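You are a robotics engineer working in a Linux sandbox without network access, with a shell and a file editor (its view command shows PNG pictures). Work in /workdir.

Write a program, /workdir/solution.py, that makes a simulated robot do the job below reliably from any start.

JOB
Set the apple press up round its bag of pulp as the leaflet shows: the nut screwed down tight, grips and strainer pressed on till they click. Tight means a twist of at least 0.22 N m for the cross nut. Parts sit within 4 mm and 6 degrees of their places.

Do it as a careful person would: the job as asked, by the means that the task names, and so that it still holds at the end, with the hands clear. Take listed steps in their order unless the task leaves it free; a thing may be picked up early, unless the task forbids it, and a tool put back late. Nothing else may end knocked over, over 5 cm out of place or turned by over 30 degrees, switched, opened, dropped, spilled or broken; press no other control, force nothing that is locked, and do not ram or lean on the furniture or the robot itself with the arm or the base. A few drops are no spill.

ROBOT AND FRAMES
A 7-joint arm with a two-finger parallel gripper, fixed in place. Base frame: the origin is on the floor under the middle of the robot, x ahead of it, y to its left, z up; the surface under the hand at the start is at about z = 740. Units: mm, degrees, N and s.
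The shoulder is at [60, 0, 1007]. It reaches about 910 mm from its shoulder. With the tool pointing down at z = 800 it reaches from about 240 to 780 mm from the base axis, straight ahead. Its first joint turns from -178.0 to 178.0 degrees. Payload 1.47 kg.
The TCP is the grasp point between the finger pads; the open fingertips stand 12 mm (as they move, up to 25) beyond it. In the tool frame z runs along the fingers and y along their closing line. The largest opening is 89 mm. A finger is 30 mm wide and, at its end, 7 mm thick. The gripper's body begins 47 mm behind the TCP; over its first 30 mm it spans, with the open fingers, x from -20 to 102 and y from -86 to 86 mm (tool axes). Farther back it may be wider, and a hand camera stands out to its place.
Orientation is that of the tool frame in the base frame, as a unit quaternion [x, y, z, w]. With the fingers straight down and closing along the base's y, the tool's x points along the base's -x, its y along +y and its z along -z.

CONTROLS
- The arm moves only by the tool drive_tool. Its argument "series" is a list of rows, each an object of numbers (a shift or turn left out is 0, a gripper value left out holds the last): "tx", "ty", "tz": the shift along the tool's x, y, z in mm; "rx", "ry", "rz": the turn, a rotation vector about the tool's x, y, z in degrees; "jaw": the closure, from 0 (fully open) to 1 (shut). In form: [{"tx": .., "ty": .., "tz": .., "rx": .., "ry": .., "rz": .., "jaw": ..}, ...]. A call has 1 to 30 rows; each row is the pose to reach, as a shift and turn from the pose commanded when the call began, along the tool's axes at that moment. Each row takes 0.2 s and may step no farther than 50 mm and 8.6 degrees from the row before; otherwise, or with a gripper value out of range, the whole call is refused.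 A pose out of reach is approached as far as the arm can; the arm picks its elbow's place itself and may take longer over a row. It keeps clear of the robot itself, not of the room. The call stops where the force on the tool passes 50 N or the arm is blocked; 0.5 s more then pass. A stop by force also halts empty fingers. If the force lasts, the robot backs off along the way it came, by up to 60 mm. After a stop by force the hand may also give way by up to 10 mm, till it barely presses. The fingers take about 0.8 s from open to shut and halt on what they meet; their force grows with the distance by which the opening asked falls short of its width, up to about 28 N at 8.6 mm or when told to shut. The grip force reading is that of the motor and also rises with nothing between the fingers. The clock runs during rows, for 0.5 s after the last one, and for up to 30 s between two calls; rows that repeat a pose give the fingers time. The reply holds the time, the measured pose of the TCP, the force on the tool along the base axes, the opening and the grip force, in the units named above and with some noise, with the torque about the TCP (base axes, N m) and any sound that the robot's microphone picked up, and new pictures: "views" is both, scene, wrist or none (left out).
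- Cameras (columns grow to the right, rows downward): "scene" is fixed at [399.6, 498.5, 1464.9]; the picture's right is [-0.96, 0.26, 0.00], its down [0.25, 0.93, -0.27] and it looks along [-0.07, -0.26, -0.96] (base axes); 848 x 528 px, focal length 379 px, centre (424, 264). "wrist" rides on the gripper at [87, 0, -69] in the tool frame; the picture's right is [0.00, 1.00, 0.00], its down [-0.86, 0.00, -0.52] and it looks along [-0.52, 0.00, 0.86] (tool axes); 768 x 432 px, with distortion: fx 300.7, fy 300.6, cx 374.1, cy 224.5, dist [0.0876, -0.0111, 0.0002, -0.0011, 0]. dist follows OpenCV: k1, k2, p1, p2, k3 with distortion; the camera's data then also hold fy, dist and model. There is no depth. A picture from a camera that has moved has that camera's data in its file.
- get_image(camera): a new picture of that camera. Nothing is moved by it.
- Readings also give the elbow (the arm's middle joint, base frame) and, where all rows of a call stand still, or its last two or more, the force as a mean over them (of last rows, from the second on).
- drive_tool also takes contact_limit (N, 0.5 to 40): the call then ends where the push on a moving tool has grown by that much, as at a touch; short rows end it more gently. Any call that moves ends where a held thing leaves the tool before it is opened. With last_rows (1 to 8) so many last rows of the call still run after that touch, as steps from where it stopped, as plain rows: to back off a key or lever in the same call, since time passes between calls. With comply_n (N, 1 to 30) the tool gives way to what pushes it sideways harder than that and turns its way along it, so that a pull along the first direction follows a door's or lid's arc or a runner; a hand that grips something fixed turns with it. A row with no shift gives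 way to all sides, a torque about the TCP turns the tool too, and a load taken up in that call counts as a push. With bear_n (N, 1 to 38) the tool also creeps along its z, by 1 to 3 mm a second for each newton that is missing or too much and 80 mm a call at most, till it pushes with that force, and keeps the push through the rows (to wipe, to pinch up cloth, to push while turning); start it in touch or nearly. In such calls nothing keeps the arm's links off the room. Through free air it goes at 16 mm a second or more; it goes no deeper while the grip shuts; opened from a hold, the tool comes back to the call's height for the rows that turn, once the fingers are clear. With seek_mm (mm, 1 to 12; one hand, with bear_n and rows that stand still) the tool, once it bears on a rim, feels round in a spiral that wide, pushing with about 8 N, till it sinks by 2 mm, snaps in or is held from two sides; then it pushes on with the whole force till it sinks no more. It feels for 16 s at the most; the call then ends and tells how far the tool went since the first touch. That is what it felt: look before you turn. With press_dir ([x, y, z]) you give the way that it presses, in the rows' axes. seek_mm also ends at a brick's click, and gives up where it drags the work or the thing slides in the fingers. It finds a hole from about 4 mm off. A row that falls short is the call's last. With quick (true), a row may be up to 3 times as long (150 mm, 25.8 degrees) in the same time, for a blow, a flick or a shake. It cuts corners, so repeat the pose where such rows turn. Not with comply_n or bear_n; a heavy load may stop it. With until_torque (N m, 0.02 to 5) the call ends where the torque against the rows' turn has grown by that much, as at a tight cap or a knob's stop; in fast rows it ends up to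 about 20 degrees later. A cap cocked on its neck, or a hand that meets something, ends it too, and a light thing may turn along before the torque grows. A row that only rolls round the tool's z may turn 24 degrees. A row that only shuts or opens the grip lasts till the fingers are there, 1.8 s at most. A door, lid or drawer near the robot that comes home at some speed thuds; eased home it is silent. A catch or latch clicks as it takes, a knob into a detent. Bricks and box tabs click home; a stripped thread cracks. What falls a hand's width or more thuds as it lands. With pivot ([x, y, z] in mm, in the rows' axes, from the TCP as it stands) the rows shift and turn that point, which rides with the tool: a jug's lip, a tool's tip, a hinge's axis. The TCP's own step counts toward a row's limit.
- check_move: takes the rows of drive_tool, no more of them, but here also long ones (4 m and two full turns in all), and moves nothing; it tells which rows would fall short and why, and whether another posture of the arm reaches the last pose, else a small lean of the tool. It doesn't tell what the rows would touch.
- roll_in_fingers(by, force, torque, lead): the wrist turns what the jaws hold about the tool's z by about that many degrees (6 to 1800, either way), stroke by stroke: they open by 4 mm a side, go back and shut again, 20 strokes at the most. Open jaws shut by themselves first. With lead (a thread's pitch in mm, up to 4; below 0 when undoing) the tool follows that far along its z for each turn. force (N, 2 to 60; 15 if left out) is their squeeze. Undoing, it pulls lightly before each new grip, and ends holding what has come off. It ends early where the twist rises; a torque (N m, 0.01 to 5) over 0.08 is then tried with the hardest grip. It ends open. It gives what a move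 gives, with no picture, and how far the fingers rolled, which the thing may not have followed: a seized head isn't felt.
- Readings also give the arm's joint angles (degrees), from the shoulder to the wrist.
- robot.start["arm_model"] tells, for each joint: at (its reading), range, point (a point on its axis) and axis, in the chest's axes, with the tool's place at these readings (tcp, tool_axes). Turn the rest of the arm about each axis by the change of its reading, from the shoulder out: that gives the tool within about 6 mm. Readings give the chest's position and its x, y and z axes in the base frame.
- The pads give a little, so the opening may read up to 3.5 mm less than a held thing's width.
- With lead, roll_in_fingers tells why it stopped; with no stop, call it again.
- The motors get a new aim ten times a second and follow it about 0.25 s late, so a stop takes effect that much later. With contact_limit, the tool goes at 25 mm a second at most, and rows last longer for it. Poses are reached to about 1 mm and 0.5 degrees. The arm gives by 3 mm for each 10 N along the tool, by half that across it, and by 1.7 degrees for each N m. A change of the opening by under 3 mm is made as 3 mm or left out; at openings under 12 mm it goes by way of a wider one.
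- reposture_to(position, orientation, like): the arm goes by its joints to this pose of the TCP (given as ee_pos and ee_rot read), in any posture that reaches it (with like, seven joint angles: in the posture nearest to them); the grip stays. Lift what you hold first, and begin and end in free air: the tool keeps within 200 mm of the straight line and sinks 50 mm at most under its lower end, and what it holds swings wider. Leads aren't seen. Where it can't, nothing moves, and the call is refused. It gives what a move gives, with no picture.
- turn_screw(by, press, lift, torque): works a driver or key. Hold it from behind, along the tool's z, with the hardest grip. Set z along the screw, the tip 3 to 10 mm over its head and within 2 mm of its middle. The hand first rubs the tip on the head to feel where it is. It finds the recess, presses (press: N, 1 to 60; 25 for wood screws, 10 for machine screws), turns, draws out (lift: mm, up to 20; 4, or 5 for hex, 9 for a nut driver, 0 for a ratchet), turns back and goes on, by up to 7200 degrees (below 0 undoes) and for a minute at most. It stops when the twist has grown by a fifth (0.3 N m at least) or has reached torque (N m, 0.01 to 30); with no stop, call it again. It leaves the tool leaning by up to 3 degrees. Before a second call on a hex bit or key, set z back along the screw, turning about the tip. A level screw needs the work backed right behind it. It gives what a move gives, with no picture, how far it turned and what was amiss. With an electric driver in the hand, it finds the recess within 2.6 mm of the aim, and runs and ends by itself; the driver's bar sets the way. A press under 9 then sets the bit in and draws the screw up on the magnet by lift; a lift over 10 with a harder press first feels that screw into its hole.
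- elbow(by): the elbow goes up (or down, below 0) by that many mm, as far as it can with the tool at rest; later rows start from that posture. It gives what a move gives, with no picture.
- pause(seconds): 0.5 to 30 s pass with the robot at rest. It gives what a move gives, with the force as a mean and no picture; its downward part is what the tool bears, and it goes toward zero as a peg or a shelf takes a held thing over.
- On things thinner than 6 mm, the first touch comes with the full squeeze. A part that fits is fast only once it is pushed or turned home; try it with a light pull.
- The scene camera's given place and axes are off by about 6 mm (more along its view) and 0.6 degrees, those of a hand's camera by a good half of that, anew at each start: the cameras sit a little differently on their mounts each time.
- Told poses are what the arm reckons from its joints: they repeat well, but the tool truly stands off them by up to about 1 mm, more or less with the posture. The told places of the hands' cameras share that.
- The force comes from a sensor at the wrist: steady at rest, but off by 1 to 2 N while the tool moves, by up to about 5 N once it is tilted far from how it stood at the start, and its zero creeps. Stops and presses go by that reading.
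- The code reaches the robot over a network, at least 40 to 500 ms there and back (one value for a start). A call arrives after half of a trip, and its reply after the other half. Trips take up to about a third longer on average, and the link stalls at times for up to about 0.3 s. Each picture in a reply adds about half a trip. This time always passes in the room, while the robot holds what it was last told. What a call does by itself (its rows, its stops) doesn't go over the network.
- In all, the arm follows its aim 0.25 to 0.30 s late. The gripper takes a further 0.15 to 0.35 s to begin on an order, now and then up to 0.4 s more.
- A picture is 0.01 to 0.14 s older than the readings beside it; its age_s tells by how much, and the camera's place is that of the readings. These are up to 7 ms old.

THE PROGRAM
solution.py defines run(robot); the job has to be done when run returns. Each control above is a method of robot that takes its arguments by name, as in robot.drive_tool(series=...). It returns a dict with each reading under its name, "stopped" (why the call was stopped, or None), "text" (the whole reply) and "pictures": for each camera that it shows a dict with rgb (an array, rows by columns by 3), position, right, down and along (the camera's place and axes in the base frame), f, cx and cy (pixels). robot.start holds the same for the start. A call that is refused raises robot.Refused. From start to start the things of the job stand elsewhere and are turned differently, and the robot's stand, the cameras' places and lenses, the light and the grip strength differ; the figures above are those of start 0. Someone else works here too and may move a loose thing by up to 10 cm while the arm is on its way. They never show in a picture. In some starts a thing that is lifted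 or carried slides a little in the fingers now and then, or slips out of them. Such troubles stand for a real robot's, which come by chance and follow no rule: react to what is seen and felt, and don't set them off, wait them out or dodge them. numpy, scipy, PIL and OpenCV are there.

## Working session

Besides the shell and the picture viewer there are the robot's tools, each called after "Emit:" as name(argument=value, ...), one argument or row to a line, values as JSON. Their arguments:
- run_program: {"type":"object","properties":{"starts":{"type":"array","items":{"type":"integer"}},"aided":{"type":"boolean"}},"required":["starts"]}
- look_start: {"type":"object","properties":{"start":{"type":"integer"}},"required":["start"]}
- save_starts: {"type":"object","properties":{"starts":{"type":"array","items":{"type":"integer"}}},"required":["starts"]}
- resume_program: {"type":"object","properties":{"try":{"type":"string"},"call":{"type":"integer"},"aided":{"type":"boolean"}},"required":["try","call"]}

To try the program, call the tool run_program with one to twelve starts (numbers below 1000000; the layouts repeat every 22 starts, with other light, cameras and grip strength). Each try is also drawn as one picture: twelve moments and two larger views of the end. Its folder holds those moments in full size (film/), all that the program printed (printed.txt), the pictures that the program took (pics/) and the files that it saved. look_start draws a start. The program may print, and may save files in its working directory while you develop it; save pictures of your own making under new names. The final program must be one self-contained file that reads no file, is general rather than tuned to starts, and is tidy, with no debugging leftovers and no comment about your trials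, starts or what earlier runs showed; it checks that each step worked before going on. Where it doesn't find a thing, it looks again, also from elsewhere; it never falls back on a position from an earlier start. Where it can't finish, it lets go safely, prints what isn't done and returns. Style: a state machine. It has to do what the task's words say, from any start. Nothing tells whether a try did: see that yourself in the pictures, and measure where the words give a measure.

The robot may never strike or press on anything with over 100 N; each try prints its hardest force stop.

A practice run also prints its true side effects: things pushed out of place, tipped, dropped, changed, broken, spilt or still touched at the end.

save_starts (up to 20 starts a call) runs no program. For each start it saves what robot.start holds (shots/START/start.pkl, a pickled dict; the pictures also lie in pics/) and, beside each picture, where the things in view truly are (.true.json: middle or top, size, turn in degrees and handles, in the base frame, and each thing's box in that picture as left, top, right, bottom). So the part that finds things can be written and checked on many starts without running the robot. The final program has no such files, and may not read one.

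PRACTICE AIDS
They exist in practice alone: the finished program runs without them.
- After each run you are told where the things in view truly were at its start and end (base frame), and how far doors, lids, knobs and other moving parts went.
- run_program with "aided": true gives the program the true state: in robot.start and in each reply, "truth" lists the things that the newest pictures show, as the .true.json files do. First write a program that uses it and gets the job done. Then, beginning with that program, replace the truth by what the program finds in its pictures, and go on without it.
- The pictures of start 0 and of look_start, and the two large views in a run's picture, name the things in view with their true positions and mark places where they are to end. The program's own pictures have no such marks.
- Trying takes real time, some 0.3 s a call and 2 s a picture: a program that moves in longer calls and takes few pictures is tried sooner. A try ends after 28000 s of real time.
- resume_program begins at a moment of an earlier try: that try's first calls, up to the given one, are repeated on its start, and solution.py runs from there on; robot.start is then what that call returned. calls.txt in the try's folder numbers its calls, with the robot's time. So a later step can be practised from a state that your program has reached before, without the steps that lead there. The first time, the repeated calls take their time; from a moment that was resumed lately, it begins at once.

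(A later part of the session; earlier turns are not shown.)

```bash
cd /workdir; cat src/d_finding.py
```

```text
# ---------------------------------------------------------------- finding things

ON_BENCH = np.array([8.0, 8.0, 0.5, 0.3, 0.3, 8.0])
NEARLY = np.array([2.0, 2.0, 0.5, 0.3, 0.3, 2.0])
IN_HAND = np.array([2.0, 0.5, 2.0, 1.0, 2.0, 1.2])
SLIGHTLY = np.array([1.5, 1.5, 0.0, 0.0, 0.0, 0.7])
LOOSE = np.array([3.0, 3.0, 2.0, 3.0, 3.0, 4.0])
ANYHOW = np.array([5.0, 5.0, 5.0, 6.0, 6.0, 6.0])
STOCK = {"green half": 1, "red half": 1, "rack": 1, "half plate": 2, "block": 6, "thrust plate": 1, "dish": 1,
         "nut": 1, "pin": 2, "strainer": 1, "grip": 2}
SHINY = ("nut", "strainer", "dish")  # These take on the colours round them.


class TopView:
    """Pictures laid over each other as seen from above, in a window of a frame on the bench."""
    CELL = 3.0

    def __init__(self, pictures, frame, low, high, known=()):
        self.pictures, self.frame, self.layers = pictures, frame, {}
        self.grid = np.dstack(np.meshgrid(*[np.arange(a, b, self.CELL) for a, b in zip(low, high)]))
        self.free = [picture.uncovered(known) for picture in pictures]
        bench, seen = self.views(BENCH, 0.0)
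        self.bare = 2 * (bench * seen).max(0) - seen.max(0)

    def views(self, colour, z):
        """For each picture: where the level z shows this colour, and where it shows at all."""
        points = apply(self.frame, np.dstack([self.grid, np.full(self.grid.shape[:2], z)]))
        places = [picture.project(points) for picture in self.pictures]
        return (np.array([sample(picture.mask([colour]), at) for picture, at in zip(self.pictures, places)]),
                np.array([sample(free, at) for free, at in zip(self.free, places)]))

    def share(self, colour, z):
        """How well the pictures agree on a colour at a level."""
        if (colour, z) not in self.layers:
            shown, seen = self.views(colour, z)
            self.layers[colour, z] = (shown * seen).sum(0) / (seen.sum(0) + 0.2)
        return self.layers[colour, z]

    def largest_patch(self, cells, narrowest):
        """The places of the largest patch of these cells, without its narrow parts."""
        size = int(narrowest / self.CELL)
        cells = cv2.morphologyEx(cells.astype(np.uint8), cv2.MORPH_OPEN, np.ones((size, size), np.uint8))
        count, labels, stats, _ = cv2.connectedComponentsWithStats(cells)
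        return self.grid[labels == (1 + stats[1:, cv2.CC_STAT_AREA].argmax() if count > 1 else -1)]

    def stencils(self, shape, rest):
        """Pairs of a layer and the stencil that a shape in this resting pose would fill in it."""
        count = int(shape.radius / self.CELL) + 6
        side = np.arange(-count, count + 1) * self.CELL
        floor = level(np.dstack(np.meshgrid(side, side)).reshape(-1, 2), 0)
        share, colours = shape.first_hit(apply(inverse(rest), 8000 * UP), apply(inverse(rest), floor))
        heights = np.where(share < 1, 8000 * (1 - share), -1).reshape(len(side), -1)
        colours, covered = colours.reshape(heights.shape), heights > 0
        bands = np.floor((heights.max() - heights) / max(7, heights.max() / 8))
        groups = [covered & (colours == colour) & (bands == band) for colour in shape.palette for band in range(9)]
        groups = [group for group in groups if group.sum() > 0.025 * covered.sum()]
        total = sum(np.sqrt(group.sum()) for group in groups)
        pairs = [(self.share(colours[group][0], round(heights[group].mean())), group / np.sqrt(group.sum()) / total)
                 for group in groups]
        away = cv2.distanceTransform((~covered).astype(np.uint8), cv2.DIST_L2, 3) * self.CELL
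        rim = (away > 3) & (away < 13)
        return pairs + [(self.bare, 0.25 * (rim / rim.sum() - covered / covered.sum()))]

    def guesses(self, shape, rest, count):
        """The likeliest poses of a shape that rests so, best first."""
        pairs = self.stencils(shape, rest)
        size = len(pairs[0][1])
        yaws = np.arange(0, 360, np.clip(np.degrees(6 / shape.radius), 4, 12))
        scores = np.zeros((len(yaws), *self.bare.shape), np.float32)
        for score, yaw in zip(scores, yaws):
            spin = cv2.getRotationMatrix2D((size // 2, size // 2), -yaw, 1)
            for layer, stencil in pairs:
                score += cv2.filter2D(layer, -1, cv2.warpAffine(stencil.astype(np.float32), spin, (size, size)),
                                      borderType=cv2.BORDER_CONSTANT)
        poses, top = [], scores.max()
        while len(poses) < count and scores.max() > max(0.6 * top, 0.4):
            k, row, column = np.unravel_index(scores.argmax(), scores.shape)
            poses.append(self.frame @ shift(*self.grid[row, column]) @ turn(z=yaws[k]) @ rest)
            near = length(self.grid - self.grid[row, column]) < max(16, 0.5 * shape.radius)
            scores[:, near] *= (np.abs(wrap(2 * (yaws - yaws[k]))) > 60)[:, None]
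        return poses


class News:
    """What a picture shows that the known things don't account for."""

    def __init__(self, picture, site):
        self.picture, self.blurred = picture, {}
        known, eye, floor = [*site.things(), *picture.fingers], picture.pose[:3, 3], site.bench_z
        grid = np.dstack(np.meshgrid(*[np.arange(1, size, 3) for size in picture.size]))
        ends = picture.on_level(grid, floor)
        share, colours = first_met(known, eye, ends)
        colours[(share >= 1) & ~site.on_bench(ends, 6).ravel()] = PAPER
        self.heights, self.colours = (cv2.resize(np.float32(values).reshape(grid.shape[:2]), picture.size.tolist(), None, 0, 0, cv2.INTER_NEAREST)
                                      for values in (eye[2] + np.minimum(share, 1) * (floor - eye[2]), colours))
        old = np.uint8(self.colours == PAPER)
        for thing in known:
            seen = Edges(picture, *thing, [other for other in known if other is not thing])
            for pixel, along in zip(seen.pixels + 0.5, seen.normals[:, ::-1] * [3, -3]):
                cv2.line(old, np.int32(pixel - along).tolist(), np.int32(pixel + along).tolist(), 1, 3)
        smooth = cv2.GaussianBlur(picture.rgb, (0, 0), 0.8)
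        doubled = ((cv2.Sobel(smooth, -1, 1, 0) + 1j * cv2.Sobel(smooth, -1, 0, 1)) ** 2).sum(2)
        self.edges = doubled / (np.abs(doubled) + 3800) * (1 - 0.85 * old)

    def layers(self, palette, blur):
        """Per pixel: a vote for a thing of these colours, the new edges by their doubled angle, and the known height."""
        if (*palette, blur) not in self.blurred:
            alike = [*palette, PAPER] + [WHITE, DARK, BLUE] * (STEEL in palette) + [CLOTH] * (WOOD in palette)
            match, old = self.picture.mask(palette), cv2.dilate(np.float32(np.isin(self.colours, alike)), np.ones((5, 5), np.uint8))
            votes = match * (1 - 0.9 * old) - (1 - match) * (1 - 0.6 * (self.picture.colours != self.colours))
            layers = np.dstack([votes, self.edges.real * np.sqrt(blur), self.edges.imag * np.sqrt(blur)])
            self.blurred = {(*palette, blur): np.dstack([cv2.GaussianBlur(np.float32(layers), (0, 0), blur), self.heights])}
        return self.blurred[(*palette, blur)]

    def at(self, points, palette, blur):
        """For a two-dimensional array of points: their pixels, and the votes and edges there unless they are hidden."""
        pixels = self.picture.project(points)
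        values = sample(self.layers(palette, blur), pixels)
        values *= values[..., 3:] < points[..., 2:] + 6
        return pixels, values[..., 0], values[..., 1] + 1j * values[..., 2]


class Hunt:
    """Seeks a part that may lie any way and on anything: it tries many poses, and improves the best step by step."""
    # Per round: the share of the first poses that is kept, the size of a step, and the blur of the pictures.
    ROUNDS = ((0.1, 9, 3), (0.05, 7, 3), (0.03, 5, 3), (0.02, 4, 2), (0.015, 3, 2), (0.01, 2, 1.5), (0.007, 1.5, 1.5), (0.005, 1, 1.5))

    def __init__(self, kind, news, bench):
        self.kind, self.shape, self.news, self.bench, self.random = kind, SHAPES[kind], news, bench, np.random.default_rng(0)
        odds = 1 + 2.0 * self.shape.sharp
        self.index = self.random.choice(len(odds), 110, False, odds / odds.sum())
        self.coloured = np.isin(self.shape.colours[self.index], [*self.shape.palette, -1])
        self.spread = np.linalg.inv(np.cov(self.shape.points[self.index].T))
        self.spread /= np.trace(self.spread) / 3
        self.skin = self.shape.skin(300, self.random)

    def merits(self, poses, blur=1.5):
        """For each pose, how well the shape fills new patches of its colours and lies along new edges."""
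        if len(poses) > 1000:
            return np.concatenate([self.merits(batch, blur) for batch in batches(poses)])
        shape, index, total = self.shape, self.index, 0
        turns, sharp = poses[:, :3, :3].transpose(0, 2, 1), shape.sharp[index]
        points = (shape.points[index] - unit(shape.normals[index].sum(1))) @ turns + poses[:, None, :3, 3]
        for news in self.news:
            pixels, votes, edges = news.at(points, shape.palette, blur)
            along = unit(news.picture.project(points + shape.tangents[index] @ turns) - pixels) @ [1, 1j]
            eyes = unit(np.einsum("nij,nj->ni", turns, news.picture.pose[:3, 3] - points.mean(1)))
            facing = np.einsum("mkj,nj->knm", shape.normals[index], eyes)
            shown = np.where(sharp, facing.max(0) > 0, (facing.max(0) > -0.4) & (facing.min(0) < 0.4))
            area = np.sqrt(np.einsum("ni,ij,nj->n", eyes, self.spread, eyes))
            total += area * (votes[:, self.coloured].mean(1) - 1.5 * ((edges * along.conj() ** 2).real * shown).sum(1) / (shown.sum(1) + 5))
            if self.kind == "strainer":
                total += 12 * self.gleam(news, poses, eyes, blur)
        return total / len(self.news)

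    def gleam(self, news, poses, eyes, blur):
        """How well a polished shape shows where it mirrors the room, and doesn't where it mirrors the bench."""
        (points, normals), ups = self.skin, poses[:, 2, :3]
        votes = news.at(points @ poses[:, :3, :3].transpose(0, 2, 1) + poses[:, None, :3, 3], self.shape.palette, blur)[1]
        facing = np.maximum(eyes @ normals.T, 0)
        rising = 2 * facing * (ups @ normals.T) - (eyes * ups).sum(1, keepdims=True)
        return (votes * np.sign(rising) * facing).mean(1)

    def scattered(self, low, high, count=10000):
        """Poses, turned any way, that touch the likely spots in a box of the bench's frame."""
        shape, random = self.shape, self.random
        spots = apply(self.bench, random.uniform(low, high, (800, 500, 3)))
        votes = np.concatenate([sum(news.at(batch, shape.palette, 1.5)[1] for news in self.news) for batch in batches(spots, 100)]).ravel()
        spots = spots.reshape(-1, 3)[np.argsort(-votes - random.gumbel(0, 0.3, len(votes)))[:1500]]
        poses = np.tile(np.eye(4), (count, 1, 1))
        poses[:, :3, :3] = Rotation.from_quat(random.normal(size=(count, 4))).as_matrix()
        anchors = random.choice(shape.points[self.index[self.coloured]], count)
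        poses[:, :3, 3] = random.choice(spots, count) - np.einsum("nij,nj->ni", poses[:, :3, :3], anchors)
        return poses

    def shaken(self, poses, size, copies, on_bench):
        """Copies of each pose, all but the first moved at random by about this much; none reaches into the bench."""
        steps = self.random.normal(size=(len(poses) * copies, 6)) * np.repeat([size, 100 * size / self.shape.radius], 3)
        steps *= self.random.uniform(0.2, 1, (len(steps), 1))
        steps[::copies] = 0
        poses = np.repeat(poses, copies, 0) @ about(self.shape.balance, nudges(steps))
        heights = self.shape.lowest(poses[:, 2, :3]) + poses[:, 2, 3] - self.bench[2, 3]
        poses[:, 2, 3] -= heights if on_bench else np.minimum(heights, 0)
        return poses

    def improved(self, poses, count, on_bench):
        """The best poses that come of these, unlike each other."""
        total, chosen, poses = len(poses), [], self.shaken(poses, 0, 1, on_bench)
        merits = self.merits(poses, 3)
        for share, size, blur in self.ROUNDS:
            young = self.shaken(poses[np.argsort(-merits)[:int(share * total)]], size, 10, on_bench)
            merits = self.merits(young, blur).reshape(-1, 10)
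            poses, merits = young[10 * np.arange(len(merits)) + merits.argmax(1)], merits.max(1)
        for pose in poses[np.argsort(-merits)]:
            if all(length(apply(pose - other, self.shape.corners)).max() > 8 for other in chosen):
                chosen.append(pose)
        return chosen[:count]

    def look_alikes(self, pose, on_bench):
        """The best poses near this one, and near this one turned over in each way."""
        flips = [about(self.shape.balance, turn(*angles)) for angles in [(0, 0, 0), (90, 0, 0), *180 * np.eye(3)]]
        return [found for flip in flips for found in self.improved(self.shaken([pose @ flip], 12, 1500, on_bench), 3, on_bench)]

    def at_rest(self, rest, point):
        """The best pose in which the shape rests so on the bench near a point."""
        steps = self.random.uniform(-1, 1, (5000, 6)) * [25, 25, 0, 0, 0, 180]
        poses = shift(*point[:2], self.bench[2, 3]) @ nudges(steps) @ rest
        return poses[self.merits(poses).argmax()]


def nearest(pictures, point, count=4):
    """The pictures that show a point best."""
    def cost(picture):
        pixel = picture.project(point)
        return length(picture.pose[:3, 3] - point) + 0.4 * length(pixel - picture.centre) + 1e3 * ~picture.holds(pixel)
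    return sorted(pictures, key=cost)[:count]


def overlap(thing, other):
    """Whether two things reach well into each other."""
    if thing.kind in RACK_SEATS and getattr(other, "kind", None) == "rack":
        return False
    for (shape, pose), (body, place) in ((thing, other), (other, thing)):
        cores = [0.5 * (corners + corners.mean(0)) for corners, _ in shape.solids]
        if (body.distance(apply(inverse(place) @ pose, np.vstack(cores))) < -2.5).mean() > 0.06:
            return True
    return False


def in_view(thing, picture, others):
    """Whether a picture has most of a thing in it, unhidden."""
    corners = apply(thing.pose, 0.8 * thing.shape.corners + 0.2 * thing.shape.middle)
    unhidden = first_met([*picture.fingers, *others], picture.pose[:3, 3], corners)[0] >= 1
    return (unhidden & picture.holds(picture.project(corners), 10)).mean() > 0.6


def rate(thing, pictures, others):
    """How well the pictures' colours and edges bear a thing out, from 0 to 1."""
    edges = support(*thing, pictures, others)
    return max(np.sqrt(likeness(*thing, pictures, others) * edges), 0.9 * edges if thing.kind in SHINY else edges - 0.2)


def swayed(pose, across, picture):
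    """A pin's pose, swayed about its head till its shaft is smooth in the picture, with edges at its sides and its point."""
    def contrast(share, way):
        return length(sample(smooth, line + share * half + 1.2 * way) - sample(smooth, line + share * half - 1.2 * way))
    angles, heights = box(np.arange(-8, 8.1, 0.5), np.arange(-26, 26.1, 0.5), (0,)), np.r_[0:30:1.5, 30:76:4]
    axes = np.array([np.cross(across, pose[:3, 2]), across, pose[:3, 2]])
    poses = about(apply(pose, 98 * UP), nudges(np.c_[0 * angles, angles @ axes])) @ pose
    middles = poses[:, None, :3, 3] + heights[:, None] * poses[:, None, :3, 2]
    radii = unit(np.cross(poses[:, None, :3, 2], middles - picture.pose[:3, 3])) * np.interp(heights, (0, 7), (1, 3.1))[:, None]
    line, smooth = picture.project(middles), cv2.GaussianBlur(picture.rgb, (0, 0), 0.6)
    half, along, shown = picture.project(middles + radii) - line, unit(line[:, :1] - line[:, 4:5]), picture.holds(line, 3)
    sides = sum(np.sqrt(np.minimum(contrast(side, unit(half)) / 65, 1)) for side in (1, -1))
    breaks, streaks = (np.mean([contrast(share, way) for share in (-0.5, 0, 0.5)], 0) for way in (along, unit(half)))
    marks = sides - 0.1 - np.clip(0.73 * (breaks - 2 - 0.22 * streaks), 0, 5.5) * (heights > 2)
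    merits = (marks * length(np.gradient(line, axis=1)) * shown).sum(1) + 30 * np.sqrt(np.minimum(breaks / 65, 1) * shown)[:, 0]
    return poses[(merits - np.minimum(3 * (angles ** 2).sum(1), 10)).argmax()]


def in_fingers(shape, guess, pads, picture, rounds, others):
    """The pose of a held part, fitted from a guess."""
    pose = fit([(shape, guess)], [picture], IN_HAND, pads, rounds, others) @ guess
    if shape is SHAPES["pin"]:
        pose = swayed(pose, pads[:3, 1], picture)
        pose = fit([(shape, pose)], [picture], (0.5, 0.5, 0.5, 1, 0.5, 0.3), pads, FINE[1:], others) @ pose
    return pose


def twins(kind, pose):
    """The pose and those that are easily taken for it: a slat further round, or end for end."""
    if kind in HALVES:
        return [pose @ turn(z=SLAT * k) for k in (0, 1, -1)]
    flips = (0, 180) if kind in ("grip", "strainer", "nut") and abs(pose[2, 2]) < 0.7 else (0,)
    return [about(centre_of(SHAPES[kind], pose), turn(z=flip)) @ pose for flip in flips]


def best_fit(kind, guess, pictures, others, spread=ON_BENCH):
    """A rating and a thing: the guess, or a twin of it that explains more, fitted to the pictures."""
    pictures, rated = nearest(pictures, centre_of(SHAPES[kind], guess)), []
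    for pose, first in itertools.product(twins(kind, guess), (COARSE, WIDE) if kind in (*SHINY, "grip") else (COARSE,)):
        thing = Thing(kind, refine(SHAPES[kind], pose, pictures, spread, first + FINE, others))
        rated.append((rate(thing, pictures, others), thing))
    return max(rated, key=lambda pair: pair[0] ** 2 * edge_marks(*pair[1], pictures, others).sum())


class Site:
    """What is known of the bench: the press, what stands round it, and where the parts are."""
    LIKELY = 0.42

    def __init__(self, press, pictures, shoulder):
        self.press, self.spindle, self.loose, self.fitted = press, Thing("spindle", press.pose), [], []
        self.fixtures = [(FEET, press.pose)]
        view = TopView(pictures, press.pose, (-700, -850), (700, 850), self.assembly)
        bench = view.largest_patch(view.bare > 0.5, 15)
        if len(bench) < 5000:
            raise Trouble("the bench isn't in view")
        self.low, self.high = np.percentile(bench, [0.2, 99.8], axis=0)
        inside = ((view.grid > self.low) & (view.grid < self.high)).all(-1)
        hidden = view.largest_patch(inside & (view.bare < -0.5), 130)
        if len(hidden):
            foot = hidden[ConvexHull(hidden).vertices]
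            leaflet = np.r_[level(foot, 0), level(foot + [140, 0], 270)]
            self.fixtures.append((Shape([(leaflet, PAPER)], step=12), press.pose))
        (front, right), (back, left) = self.low, self.high
        walls = [box((back, back + 300), (-900, 900), (0, 900)), box((-900, 900), (left, left + 300), (0, 900)),
                 box((front, back), (right - 400, right - 130), (0, 300))]
        self.bounds = [(Shape([(wall, WHITE)], step=100), press.pose) for wall in walls]
        self.bounds.append((Shape([(lathe((75, -400), (75, 60)), WHITE)], step=20), shift(*shoulder)))

    @property
    def bench_z(self):
        return self.press.pose[2, 3]

    @property
    def assembly(self):
        return [self.press, self.spindle, *self.fitted]

    @property
    def top(self):
        """The height of the highest part, or of the bag."""
        return max(self.bench_z + BAG_Z, *(thing.heights.max() for thing in [self.press, *self.fitted, *self.loose]))

    def things(self, *but):
        return [thing for thing in [*self.assembly, *self.loose, *self.fixtures] if not any(thing is b for b in but)]

    def on_bench(self, points, margin):
        """Whether points are over the bench, that far from its edges."""
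        spots = apply(inverse(self.press.pose), points)[..., :2]
        return np.minimum(spots - self.low, self.high - spots).min(-1) > margin

    def on_press(self, part):
        """Whether a part lies on the press or in the dish's guide rather than free on the bench."""
        x, y, z = apply(inverse(self.press.pose), part.centre)
        return np.hypot(x, y) < 160 and z > 60 or part.kind == "dish" and np.hypot(x - DISH_X, y) < 15

    def settled(self, part):
        """The pose in which a part that was let go over the bench comes to rest; its own if it is on something else."""
        if self.on_press(part) or any(thing.kind == "rack" and gap(part, thing) < 1 for thing in self.loose):
            return part.pose
        rest = resting(part.shape, -part.pose[2, :3])
        spin = part.pose[:3, :3] @ rest[:3, :3].T
        return shift(*part.centre[:2], self.bench_z) @ turn(z=bearing(spin[:2, 0] + [spin[1, 1], -spin[0, 1]])) @ rest

    def refresh(self, things, picture, drift):
        """Measures anew those of these things that a picture shows well: a part may shift as the next goes on."""
        for thing in things:
            others, before = [(shape, drift @ pose) for shape, pose in self.things(thing)], drift @ thing.pose
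            guess, least = drift @ self.press.pose @ thing.seat, max(0.4, support(thing.shape, before, [picture], others) - 0.02)
            if thing.kind == "nut":
                angles = np.arange(-30, 30.1, 0.5)
                guess = best_of(thing.shape, before, [about(before[:3, 3], turn(z=a)) for a in angles], np.abs(angles) / 600, picture, others)
            rating, pose = best_refined(thing.shape, [before, guess], [picture], SLIGHTLY, WIDE[1:] + FINE, others)
            if len(Edges(picture, thing.shape, pose, others).points) > 30 and rating > least:
                thing.pose = inverse(drift) @ pose
            for grip in [part for part in self.fitted if part.kind == "grip" and thing.kind == "nut"]:
                grip.pose = thing.pose @ grip.seat

    def find_again(self, part, picture):
        """Measures a part on the bench anew, where it was or, if it has been moved, near by.  Gives its rating."""
        others = self.things(part)
        rated = [best_fit(part.kind, part.pose, [picture], others)]
        rest = resting(part.shape, -part.pose[2, :3])
        if rated[0][0] < 0.65 and part.kind not in RACK_SEATS:
            middle = apply(inverse(self.press.pose), part.centre)[:2]
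            view = TopView([picture], self.press.pose, middle - 200, middle + 200, others)
            for guess in view.guesses(part.shape, rest, 2):
                rating, thing = best_fit(part.kind, guess, [picture], others)
                rated.append((rating - 0.1 - any(overlap(thing, other) for other in others), thing))
        rating, seen = max(rated, key=lambda pair: pair[0])
        part.pose = seen.pose
        return rating

    def missing(self, kind):
        return STOCK[kind] - sum(thing.kind == kind for thing in self.loose + self.fitted)

    def review(self, pictures, around, least):
        """The loose things near a point that the pictures should show and don't bear out."""
        gone = []
        for thing in self.loose:
            others = self.things(thing)
            clear = [picture for picture in pictures if length(thing.centre - around) < 220 and in_view(thing, picture, others)]
            if clear and thing.kind != "rack" and best_fit(thing.kind, thing.pose, clear, others, NEARLY)[0] < least:
                gone.append(thing)
        return gone

    def lying(self, kind, rests, pictures, low, high):
        """Ratings and things for the missing ones of a kind: in the rack, or in these resting poses in a window of the bench."""
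        known = self.things()
        view = TopView(pictures, self.press.pose, low, high, known)
        guesses = [pose for rest in rests for pose in view.guesses(SHAPES[kind], rest, 2 * self.missing(kind) + 2)]
        guesses += [rack.pose @ shift(x, 0, RACK_SEATS[kind]) for rack in self.loose for x in RACK_HOLES
                    if rack.kind == "rack" and kind in RACK_SEATS]
        return [best_fit(kind, pose, pictures, known) for pose in guesses]

    def take_stock(self, pictures):
        """Finds the missing things that lie on the bench in their usual ways."""
        for kind in filter(self.missing, STOCK):
            rated = self.lying(kind, RESTS[kind][:USUAL_SIDES.get(kind, 1)], pictures, self.low, self.high)
            for rating, thing in sorted(rated, key=lambda pair: -pair[0]):
                if rating > self.LIKELY and self.missing(kind) and not any(overlap(thing, other) for other in self.things()):
                    self.loose.append(thing)

    def hunt(self, kind, pictures, around=None, guesses=()):
        """Ratings and things for a missing part, however it lies, around a point or anywhere; the likeliest first."""
        low, high, known = self.low - 20, self.high + 20, self.things()
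        if around is not None:
            middle = np.clip(apply(inverse(self.press.pose), around)[:2], low, high)
            low, high = np.maximum(low, middle - 260), np.minimum(high, middle + 260)
        hunt, found = Hunt(kind, [News(picture, self) for picture in pictures], self.press.pose), []

        def add(rated, bonus=0.0):
            for rating, thing in rated:
                if kind == "block" and thing.pose[2, 2] < 0:
                    thing.pose = thing.pose @ about(thing.shape.middle, turn(x=180))
                lowest = thing.heights.min() - self.bench_z
                if lowest > -5 and (lowest < 5 or any(gap(thing, other) < 6 for other in known)) and not any(overlap(thing, other) for other in known):
                    marks, merit = edge_marks(*thing, pictures, known).sum(), hunt.merits(thing.pose[None])[0]
                    found.append(((rating + bonus) ** 2 * marks * max(merit + 0.2, 0.01) * (1 - min(lowest / 7, 0) ** 2), rating, thing))
                    thing.note = np.array([found[-1][0], rating, marks, merit, lowest, bonus])  # dev
            found.sort(key=lambda entry: -entry[0])

        def fitted(poses):
            return [best_fit(kind, pose, pictures, known, ANYHOW) for pose in poses]
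        add(self.lying(kind, RESTS[kind], pictures, low, high), 0.02)
        add(fitted([*guesses, *hunt.improved(hunt.scattered([*low, 0], [*high, hunt.shape.radius]), 10, True)]))
        if (low < 60).all() and (high > -60).all():
            add(fitted(hunt.improved(hunt.scattered([-170, -130, TRAY_Z], [130, 130, 320]), 10, False)))
        if found and around is not None:
            add(fitted(hunt.look_alikes(found[0][2].pose, found[0][2].heights.min() < self.bench_z + 3)))
            rests = [self.settled(found[0][2]), *(hunt.at_rest(rest, found[0][2].centre) for rest in RESTS[kind])]
            add([best_fit(kind, pose, pictures, known) for pose in rests], 0.02)
        return [(rating - 0.08 * (score < 40), thing) for score, rating, thing in found]
```

```bash
cd /workdir; cat src/e_arm.py
```

```text
# ---------------------------------------------------------------- the arm

def tool_down(heading, pitch=0.0):
    """The fingers down, the hand camera looking toward the heading; a pitch lifts the camera over them."""
    return turn(z=heading) @ turn(y=pitch + 180)


CAMERA_AT, CAMERA_VIEW = np.array([87.0, 0.0, -69.0]), np.array([-0.5175, 0.0, 0.8557])


def viewpoint(target, heading, pitch, distance, roll=0.0):
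    """The tool pose from which the hand camera looks at the target; a roll turns it about the line of sight."""
    return shift(*target) @ tool_down(heading, pitch) @ turn(*roll * CAMERA_VIEW) @ shift(*-(CAMERA_AT + distance * CAMERA_VIEW))


class Kinematics:
    """The arm's joints, kept to the posture with the elbow up in the plane of the reach."""
    MOVING = [0, 1, 3, 4, 5, 6]
    MAST, MAST_ROOM = np.array([-110.0, 160.0]), [120] * 5 + [142] * 3

    def __init__(self, start):
        model, chest = start["arm_model"], shift(*start["chest position"])
        chest[:3, :3] = np.transpose(start["chest axes"])
        self.at, self.range = np.array(model["at"]), np.array(model["range"])
        self.points = apply(chest, model["point"])
        self.axes = unit(np.array(model["axis"]) @ chest[:3, :3].T)
        tool = shift(*model["tcp"])
        tool[:3, :3] = Rotation.from_matrix(np.transpose(model["tool_axes"])).as_matrix()
        self.tool, self.shoulder = chest @ tool, self.points[1]
        self.crosses = [np.cross(np.eye(3), axis) for axis in self.axes]

    def forward(self, joints):
        """For rows of joint angles: the tool's poses and the joints' points and axes."""
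        angles = np.radians(np.atleast_2d(joints) - self.at)
        R, p = np.tile(np.eye(3), (len(angles), 1, 1)), np.zeros((len(angles), 3))
        points, axes = [], []
        for angle, point, axis, K in zip(angles.T, self.points, self.axes, self.crosses):
            points.append(R @ point + p)
            axes.append(R @ axis)
            R = R @ (np.eye(3) + np.sin(angle)[:, None, None] * K + (1 - np.cos(angle))[:, None, None] * (K @ K))
            p = points[-1] - R @ point
        poses = np.tile(np.eye(4), (len(angles), 1, 1))
        poses[:, :3, :3], poses[:, :3, 3] = R, p
        return poses @ self.tool, np.stack(points, 1), np.stack(axes, 1)

    def solve(self, poses):
        """Joint angles for tool poses, and which of the poses the arm reaches with ease."""
        poses = np.reshape(poses, (-1, 4, 4))
        wrists = poses[:, :3, 3] - 247 * poses[:, :3, 2] - self.shoulder
        joints = np.tile([0.0, 15.0, 0.0, 85.0, 0.0, 75.0, 0.0], (len(poses), 1))
        joints[:, 0] = bearing(wrists.T)
        joints[:, 6] = joints[:, 0] + 270 - bearing(poses[:, :3, 1].T)
        unsolved = np.ones(len(poses), bool)
        for busy in batches(np.flatnonzero(length(wrists) < 760)):
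            for _ in range(22):
                step, unsolved[busy] = self.step_toward(poses[busy], joints[busy])
                joints[np.ix_(busy, self.MOVING)] += step / np.maximum(1, np.abs(step).max(1, keepdims=True) / 20)
                joints[busy, 3], busy = np.maximum(joints[busy, 3], 22), busy[unsolved[busy]]
                if not len(busy):
                    break
        joints[:, [0, 4, 6]] = wrap(joints[:, [0, 4, 6]])
        inside = ((joints > self.range[:, 0] + 4) & (joints < self.range[:, 1] - 4)).all(1)
        points = self.forward(joints)[1]
        chain = np.array([*np.linspace(points[:, 3], points[:, 5], 6), points[:, 6], poses[:, :3, 3]])
        inside &= (length(chain[..., :2] - self.MAST).T > self.MAST_ROOM).all(1)
        return joints, inside & ~unsolved & (joints[:, [1, 3, 5]] > [-65, 26, -40]).all(1)

    def step_toward(self, poses, joints):
        """The change of the moving joints that brings the tool nearer to the poses, and which it still misses."""
        reached, points, axes = self.forward(joints)
        twist = Rotation.from_matrix(poses[:, :3, :3] @ reached[:, :3, :3].transpose(0, 2, 1)).as_rotvec()
        error = np.c_[poses[:, :3, 3] - reached[:, :3, 3], 300 * twist]
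        slopes = np.concatenate([np.cross(axes, reached[:, None, :3, 3] - points), 300 * axes], 2)[:, self.MOVING]
        normal = slopes @ slopes.transpose(0, 2, 1) + 30 * np.eye(6)
        return np.degrees(np.linalg.solve(normal, slopes @ error[:, :, None])[:, :, 0]), length(error) > 0.5

    def can_follow(self, poses):
        """Whether the arm reaches all the poses of a short way in one posture."""
        joints, reached = self.solve(poses)
        return reached.all() and np.ptp(joints, axis=0).max() < 150

    def strain(self, joints):
        """A cost that grows toward the joints' ends, a stretched arm and a straight wrist."""
        room = np.minimum(joints - self.range[:, 0], self.range[:, 1] - joints).min(-1)
        return (np.clip(1 - room / 30, 0, 1) + np.clip((40 - joints[..., 3]) / 18, 0, 1)
                + np.clip((35 - joints[..., 5]) / 20, 0, 1.5) + np.abs(joints[..., 6]) / 400)

    def links(self, joints):
        """Balls that hold the arm from its elbow to its wrist: their centres and radii."""
        _, points, axes = self.forward(joints)
        elbow, wrist, last = points[0, 3], points[0, 5], points[0, 6]
        forearm = [wrist - axes[0, 4] * back for back in (0, 55, 110, 165, 220, 280)]
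        return np.array([elbow, *forearm, last - 70 * axes[0, 6], (wrist + last) / 2]), \
            np.array([85, 62, 58, 55, 55, 60, 70, 42, 50])


class Arm:
    """Drives the tool to poses of the base frame and keeps the latest readings."""
    ROW_KEYS = ("tx", "ty", "tz", "rx", "ry", "rz")

    def __init__(self, robot):
        self.robot, self.kinematics, self.camera = robot, Kinematics(robot.start), Camera()
        self.heard = ""
        self.note(robot.start)
        self.aim = self.pose
        self.camera_at = inverse(self.pose) @ Picture(robot.start["pictures"]["wrist"], self.camera).told

    def note(self, reply):
        self.stopped = reply.get("stopped") or ("out of reach" if "out of reach" in reply.get("text", "") else None)
        self.heard += str(reply.get("heard", ""))
        self.pose = shift(*reply["ee_pos"])
        self.pose[:3, :3] = Rotation.from_quat(reply["ee_rot"]).as_matrix()
        self.joints = np.array(reply["joint angles"], float)
        self.force, self.torque = np.array(reply["wrist_force"]), np.array(reply["torque"])
        self.opening = reply["width"]

    def drive(self, poses, opening=None, **options):
        """Goes through the poses, one a row.  True if it got to the last."""
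        for part in batches(poses, 30):
            rows = [dict(zip(self.ROW_KEYS, map(float, as_vector(inverse(self.aim) @ pose)))) for pose in part]
            if opening is not None:
                rows[0]["jaw"] = float(np.clip(1 - opening / MAX_OPENING, 0, 1))
            self.note(self.robot.drive_tool(series=rows, **options))
            if self.stopped:
                self.aim = nearest_on([self.aim, *part], self.pose[:3, 3]) if "row's line" in self.stopped else self.pose
                return False
            self.aim = part[-1]
        return True

    def line(self, goal, step=30.0, start=None):
        """Rows from the commanded pose, or another start, straight to the goal."""
        start = self.aim if start is None else start
        change = as_vector(inverse(start) @ goal)
        count = int(np.ceil(max(length(change[:3]) / step, length(change[3:]) / 6, 1)))
        return [blend(start, goal, k / count) for k in range(1, count + 1)]

    def move(self, goal, step=30.0, **options):
        return self.drive(self.line(goal, step), **options)

    def settle(self, goal, within=0.4):
        """A move in free air that is repeated till the measured pose is at the goal."""
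        self.drive(self.line(goal, 15) + [goal])
        for _ in range(2):
            miss = as_vector(inverse(goal) @ self.pose)
            if self.stopped or length(miss[:3]) < within and length(miss[3:]) < within:
                break
            self.aim = blend(self.aim, self.pose, 0.8)
            self.drive(self.line(goal) + [goal])

    def bear(self, poses, force, **options):
        """Goes through the poses while pressing straight down with a force."""
        if len(poses):
            self.drive(poses, bear_n=force, press_dir=(-self.aim[2, :3]).tolist(), **options)
            self.aim = self.pose

    def set_opening(self, opening):
        self.drive([self.aim], opening)

    def rest(self, seconds=0.5):
        self.note(self.robot.pause(seconds=seconds))

    def reposture(self, goal, joints):
        """Goes to a pose by the joints.  False if the robot finds no way."""
        try:
            self.note(self.robot.reposture_to(position=goal[:3, 3].tolist(), like=[float(j) for j in joints],
                                              orientation=Rotation.from_matrix(goal[:3, :3]).as_quat().tolist()))
        except self.robot.Refused:
            return False
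        self.aim = self.pose
        return True

    def joints_to(self, goal):
        """The joint angles with the elbow up at the commanded pose and at a goal."""
        (first, last), _ = self.kinematics.solve([self.aim, goal])
        first[6] = self.joints[6] + wrap(first[6] - self.joints[6])
        return first, last

    def swing(self, goal):
        """Goes to a pose high over the bench, in legs, and ends with the elbow up."""
        first, last = self.joints_to(goal)
        legs = np.linspace(first, last, 2 + int(abs(last[0] - first[0]) / 75))
        for begin, end in zip(legs, legs[1:]):
            way = list(self.kinematics.forward(np.linspace(begin, end, 2 + int(np.abs(end - begin).sum() / 7)))[0])
            if not self.reposture(way[-1], end) and self.move(way[0]) and self.drive(way):
                self.reposture(way[-1], end)
            self.check_way()
        if np.abs(self.joints - last)[[2, 6]].max() > 40:
            raise Trouble("the arm is in an awkward posture")

    def ascent(self, pose, height, is_clear):
        """Poses that rise from a pose to a height, drawn in or out where the reach asks for it and the way is clear."""
        inward = (self.kinematics.shoulder - pose[:3, 3]) * [1, 1, 0]
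        rise = max(height - pose[2, 3], 0)
        rises, pulls = np.r_[np.linspace(0, rise, 2 + int(rise / 45)), rise], np.arange(-240, 401, 20)
        grid = np.array([[shift(*unit(inward) * pull + UP * z) @ pose for pull in pulls] for z in rises])
        joints, reached = self.kinematics.solve(grid)
        cost = np.abs(pulls) + 1e4 * ~reached.reshape(len(rises), -1)
        cost += 1e3 * (joints[:, 3].reshape(cost.shape) < np.minimum(26 + rises / 12, 45)[:, None])
        cost[-1] += 1e3 * (joints[-len(pulls):, 1] < -26)
        way = [pose]
        for poses, order in zip(grid[1:], np.argsort(cost[1:])):
            way.append(next(poses[k] for k in order if pulls[k] == 0 or all(map(is_clear, self.line(poses[k], 10, way[-1])))))
        return way

    def follow(self, poses, opening=None, or_short=False):
        """Goes through poses in free air; where that will do, only as far as the arm reaches."""
        rows, last = [], self.aim
        for pose in poses:
            if np.abs(pose - last).max() > 0.01:
                rows += self.line(pose, 48, start=last)
            last = pose
        self.drive(rows + [last], opening)
        if not (or_short and self.stopped == "out of reach"):
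            self.check_way()

    def glide(self, poses):
        """Follows a long way in stages.  The elbow drifts aside on it, and is brought back after each."""
        for stage in batches(poses, 10):
            self.follow(stage)
            upright = self.joints_to(self.aim)[0]
            if length(np.diff(self.kinematics.forward([self.joints, upright])[1][:, 3], axis=0)) > 25:
                self.reposture(self.aim, upright)
                self.check_way()

    def check_way(self):
        if self.stopped:
            raise Trouble("it left the fingers" if "left the tool" in self.stopped else "the arm was stopped on its way")

    def travel(self, rise, descent, opening=None):
        """Goes through the poses that rise, over, and through those that descend; the fingers pass over at their narrowest."""
        if len(rise) > 1:
            self.follow(rise)
        if opening is not None and opening < self.opening - 5:
            self.set_opening(opening)
        self.swing(descent[0])
        self.follow(descent, opening)

    def look(self):
        """A picture of the hand camera, placed by the reading of the TCP, which the moves go by."""
        reply = self.robot.drive_tool(series=[{"tz": 0.0}], views="wrist")
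        self.note(reply)
        picture = Picture(reply["pictures"]["wrist"], self.camera)
        self.pose[:3, :3] = (picture.told @ inverse(self.camera_at))[:3, :3]
        picture.told = self.pose @ self.camera_at
        picture.fingers = [(finger_shape(self.opening), self.pose)]
        return picture
```

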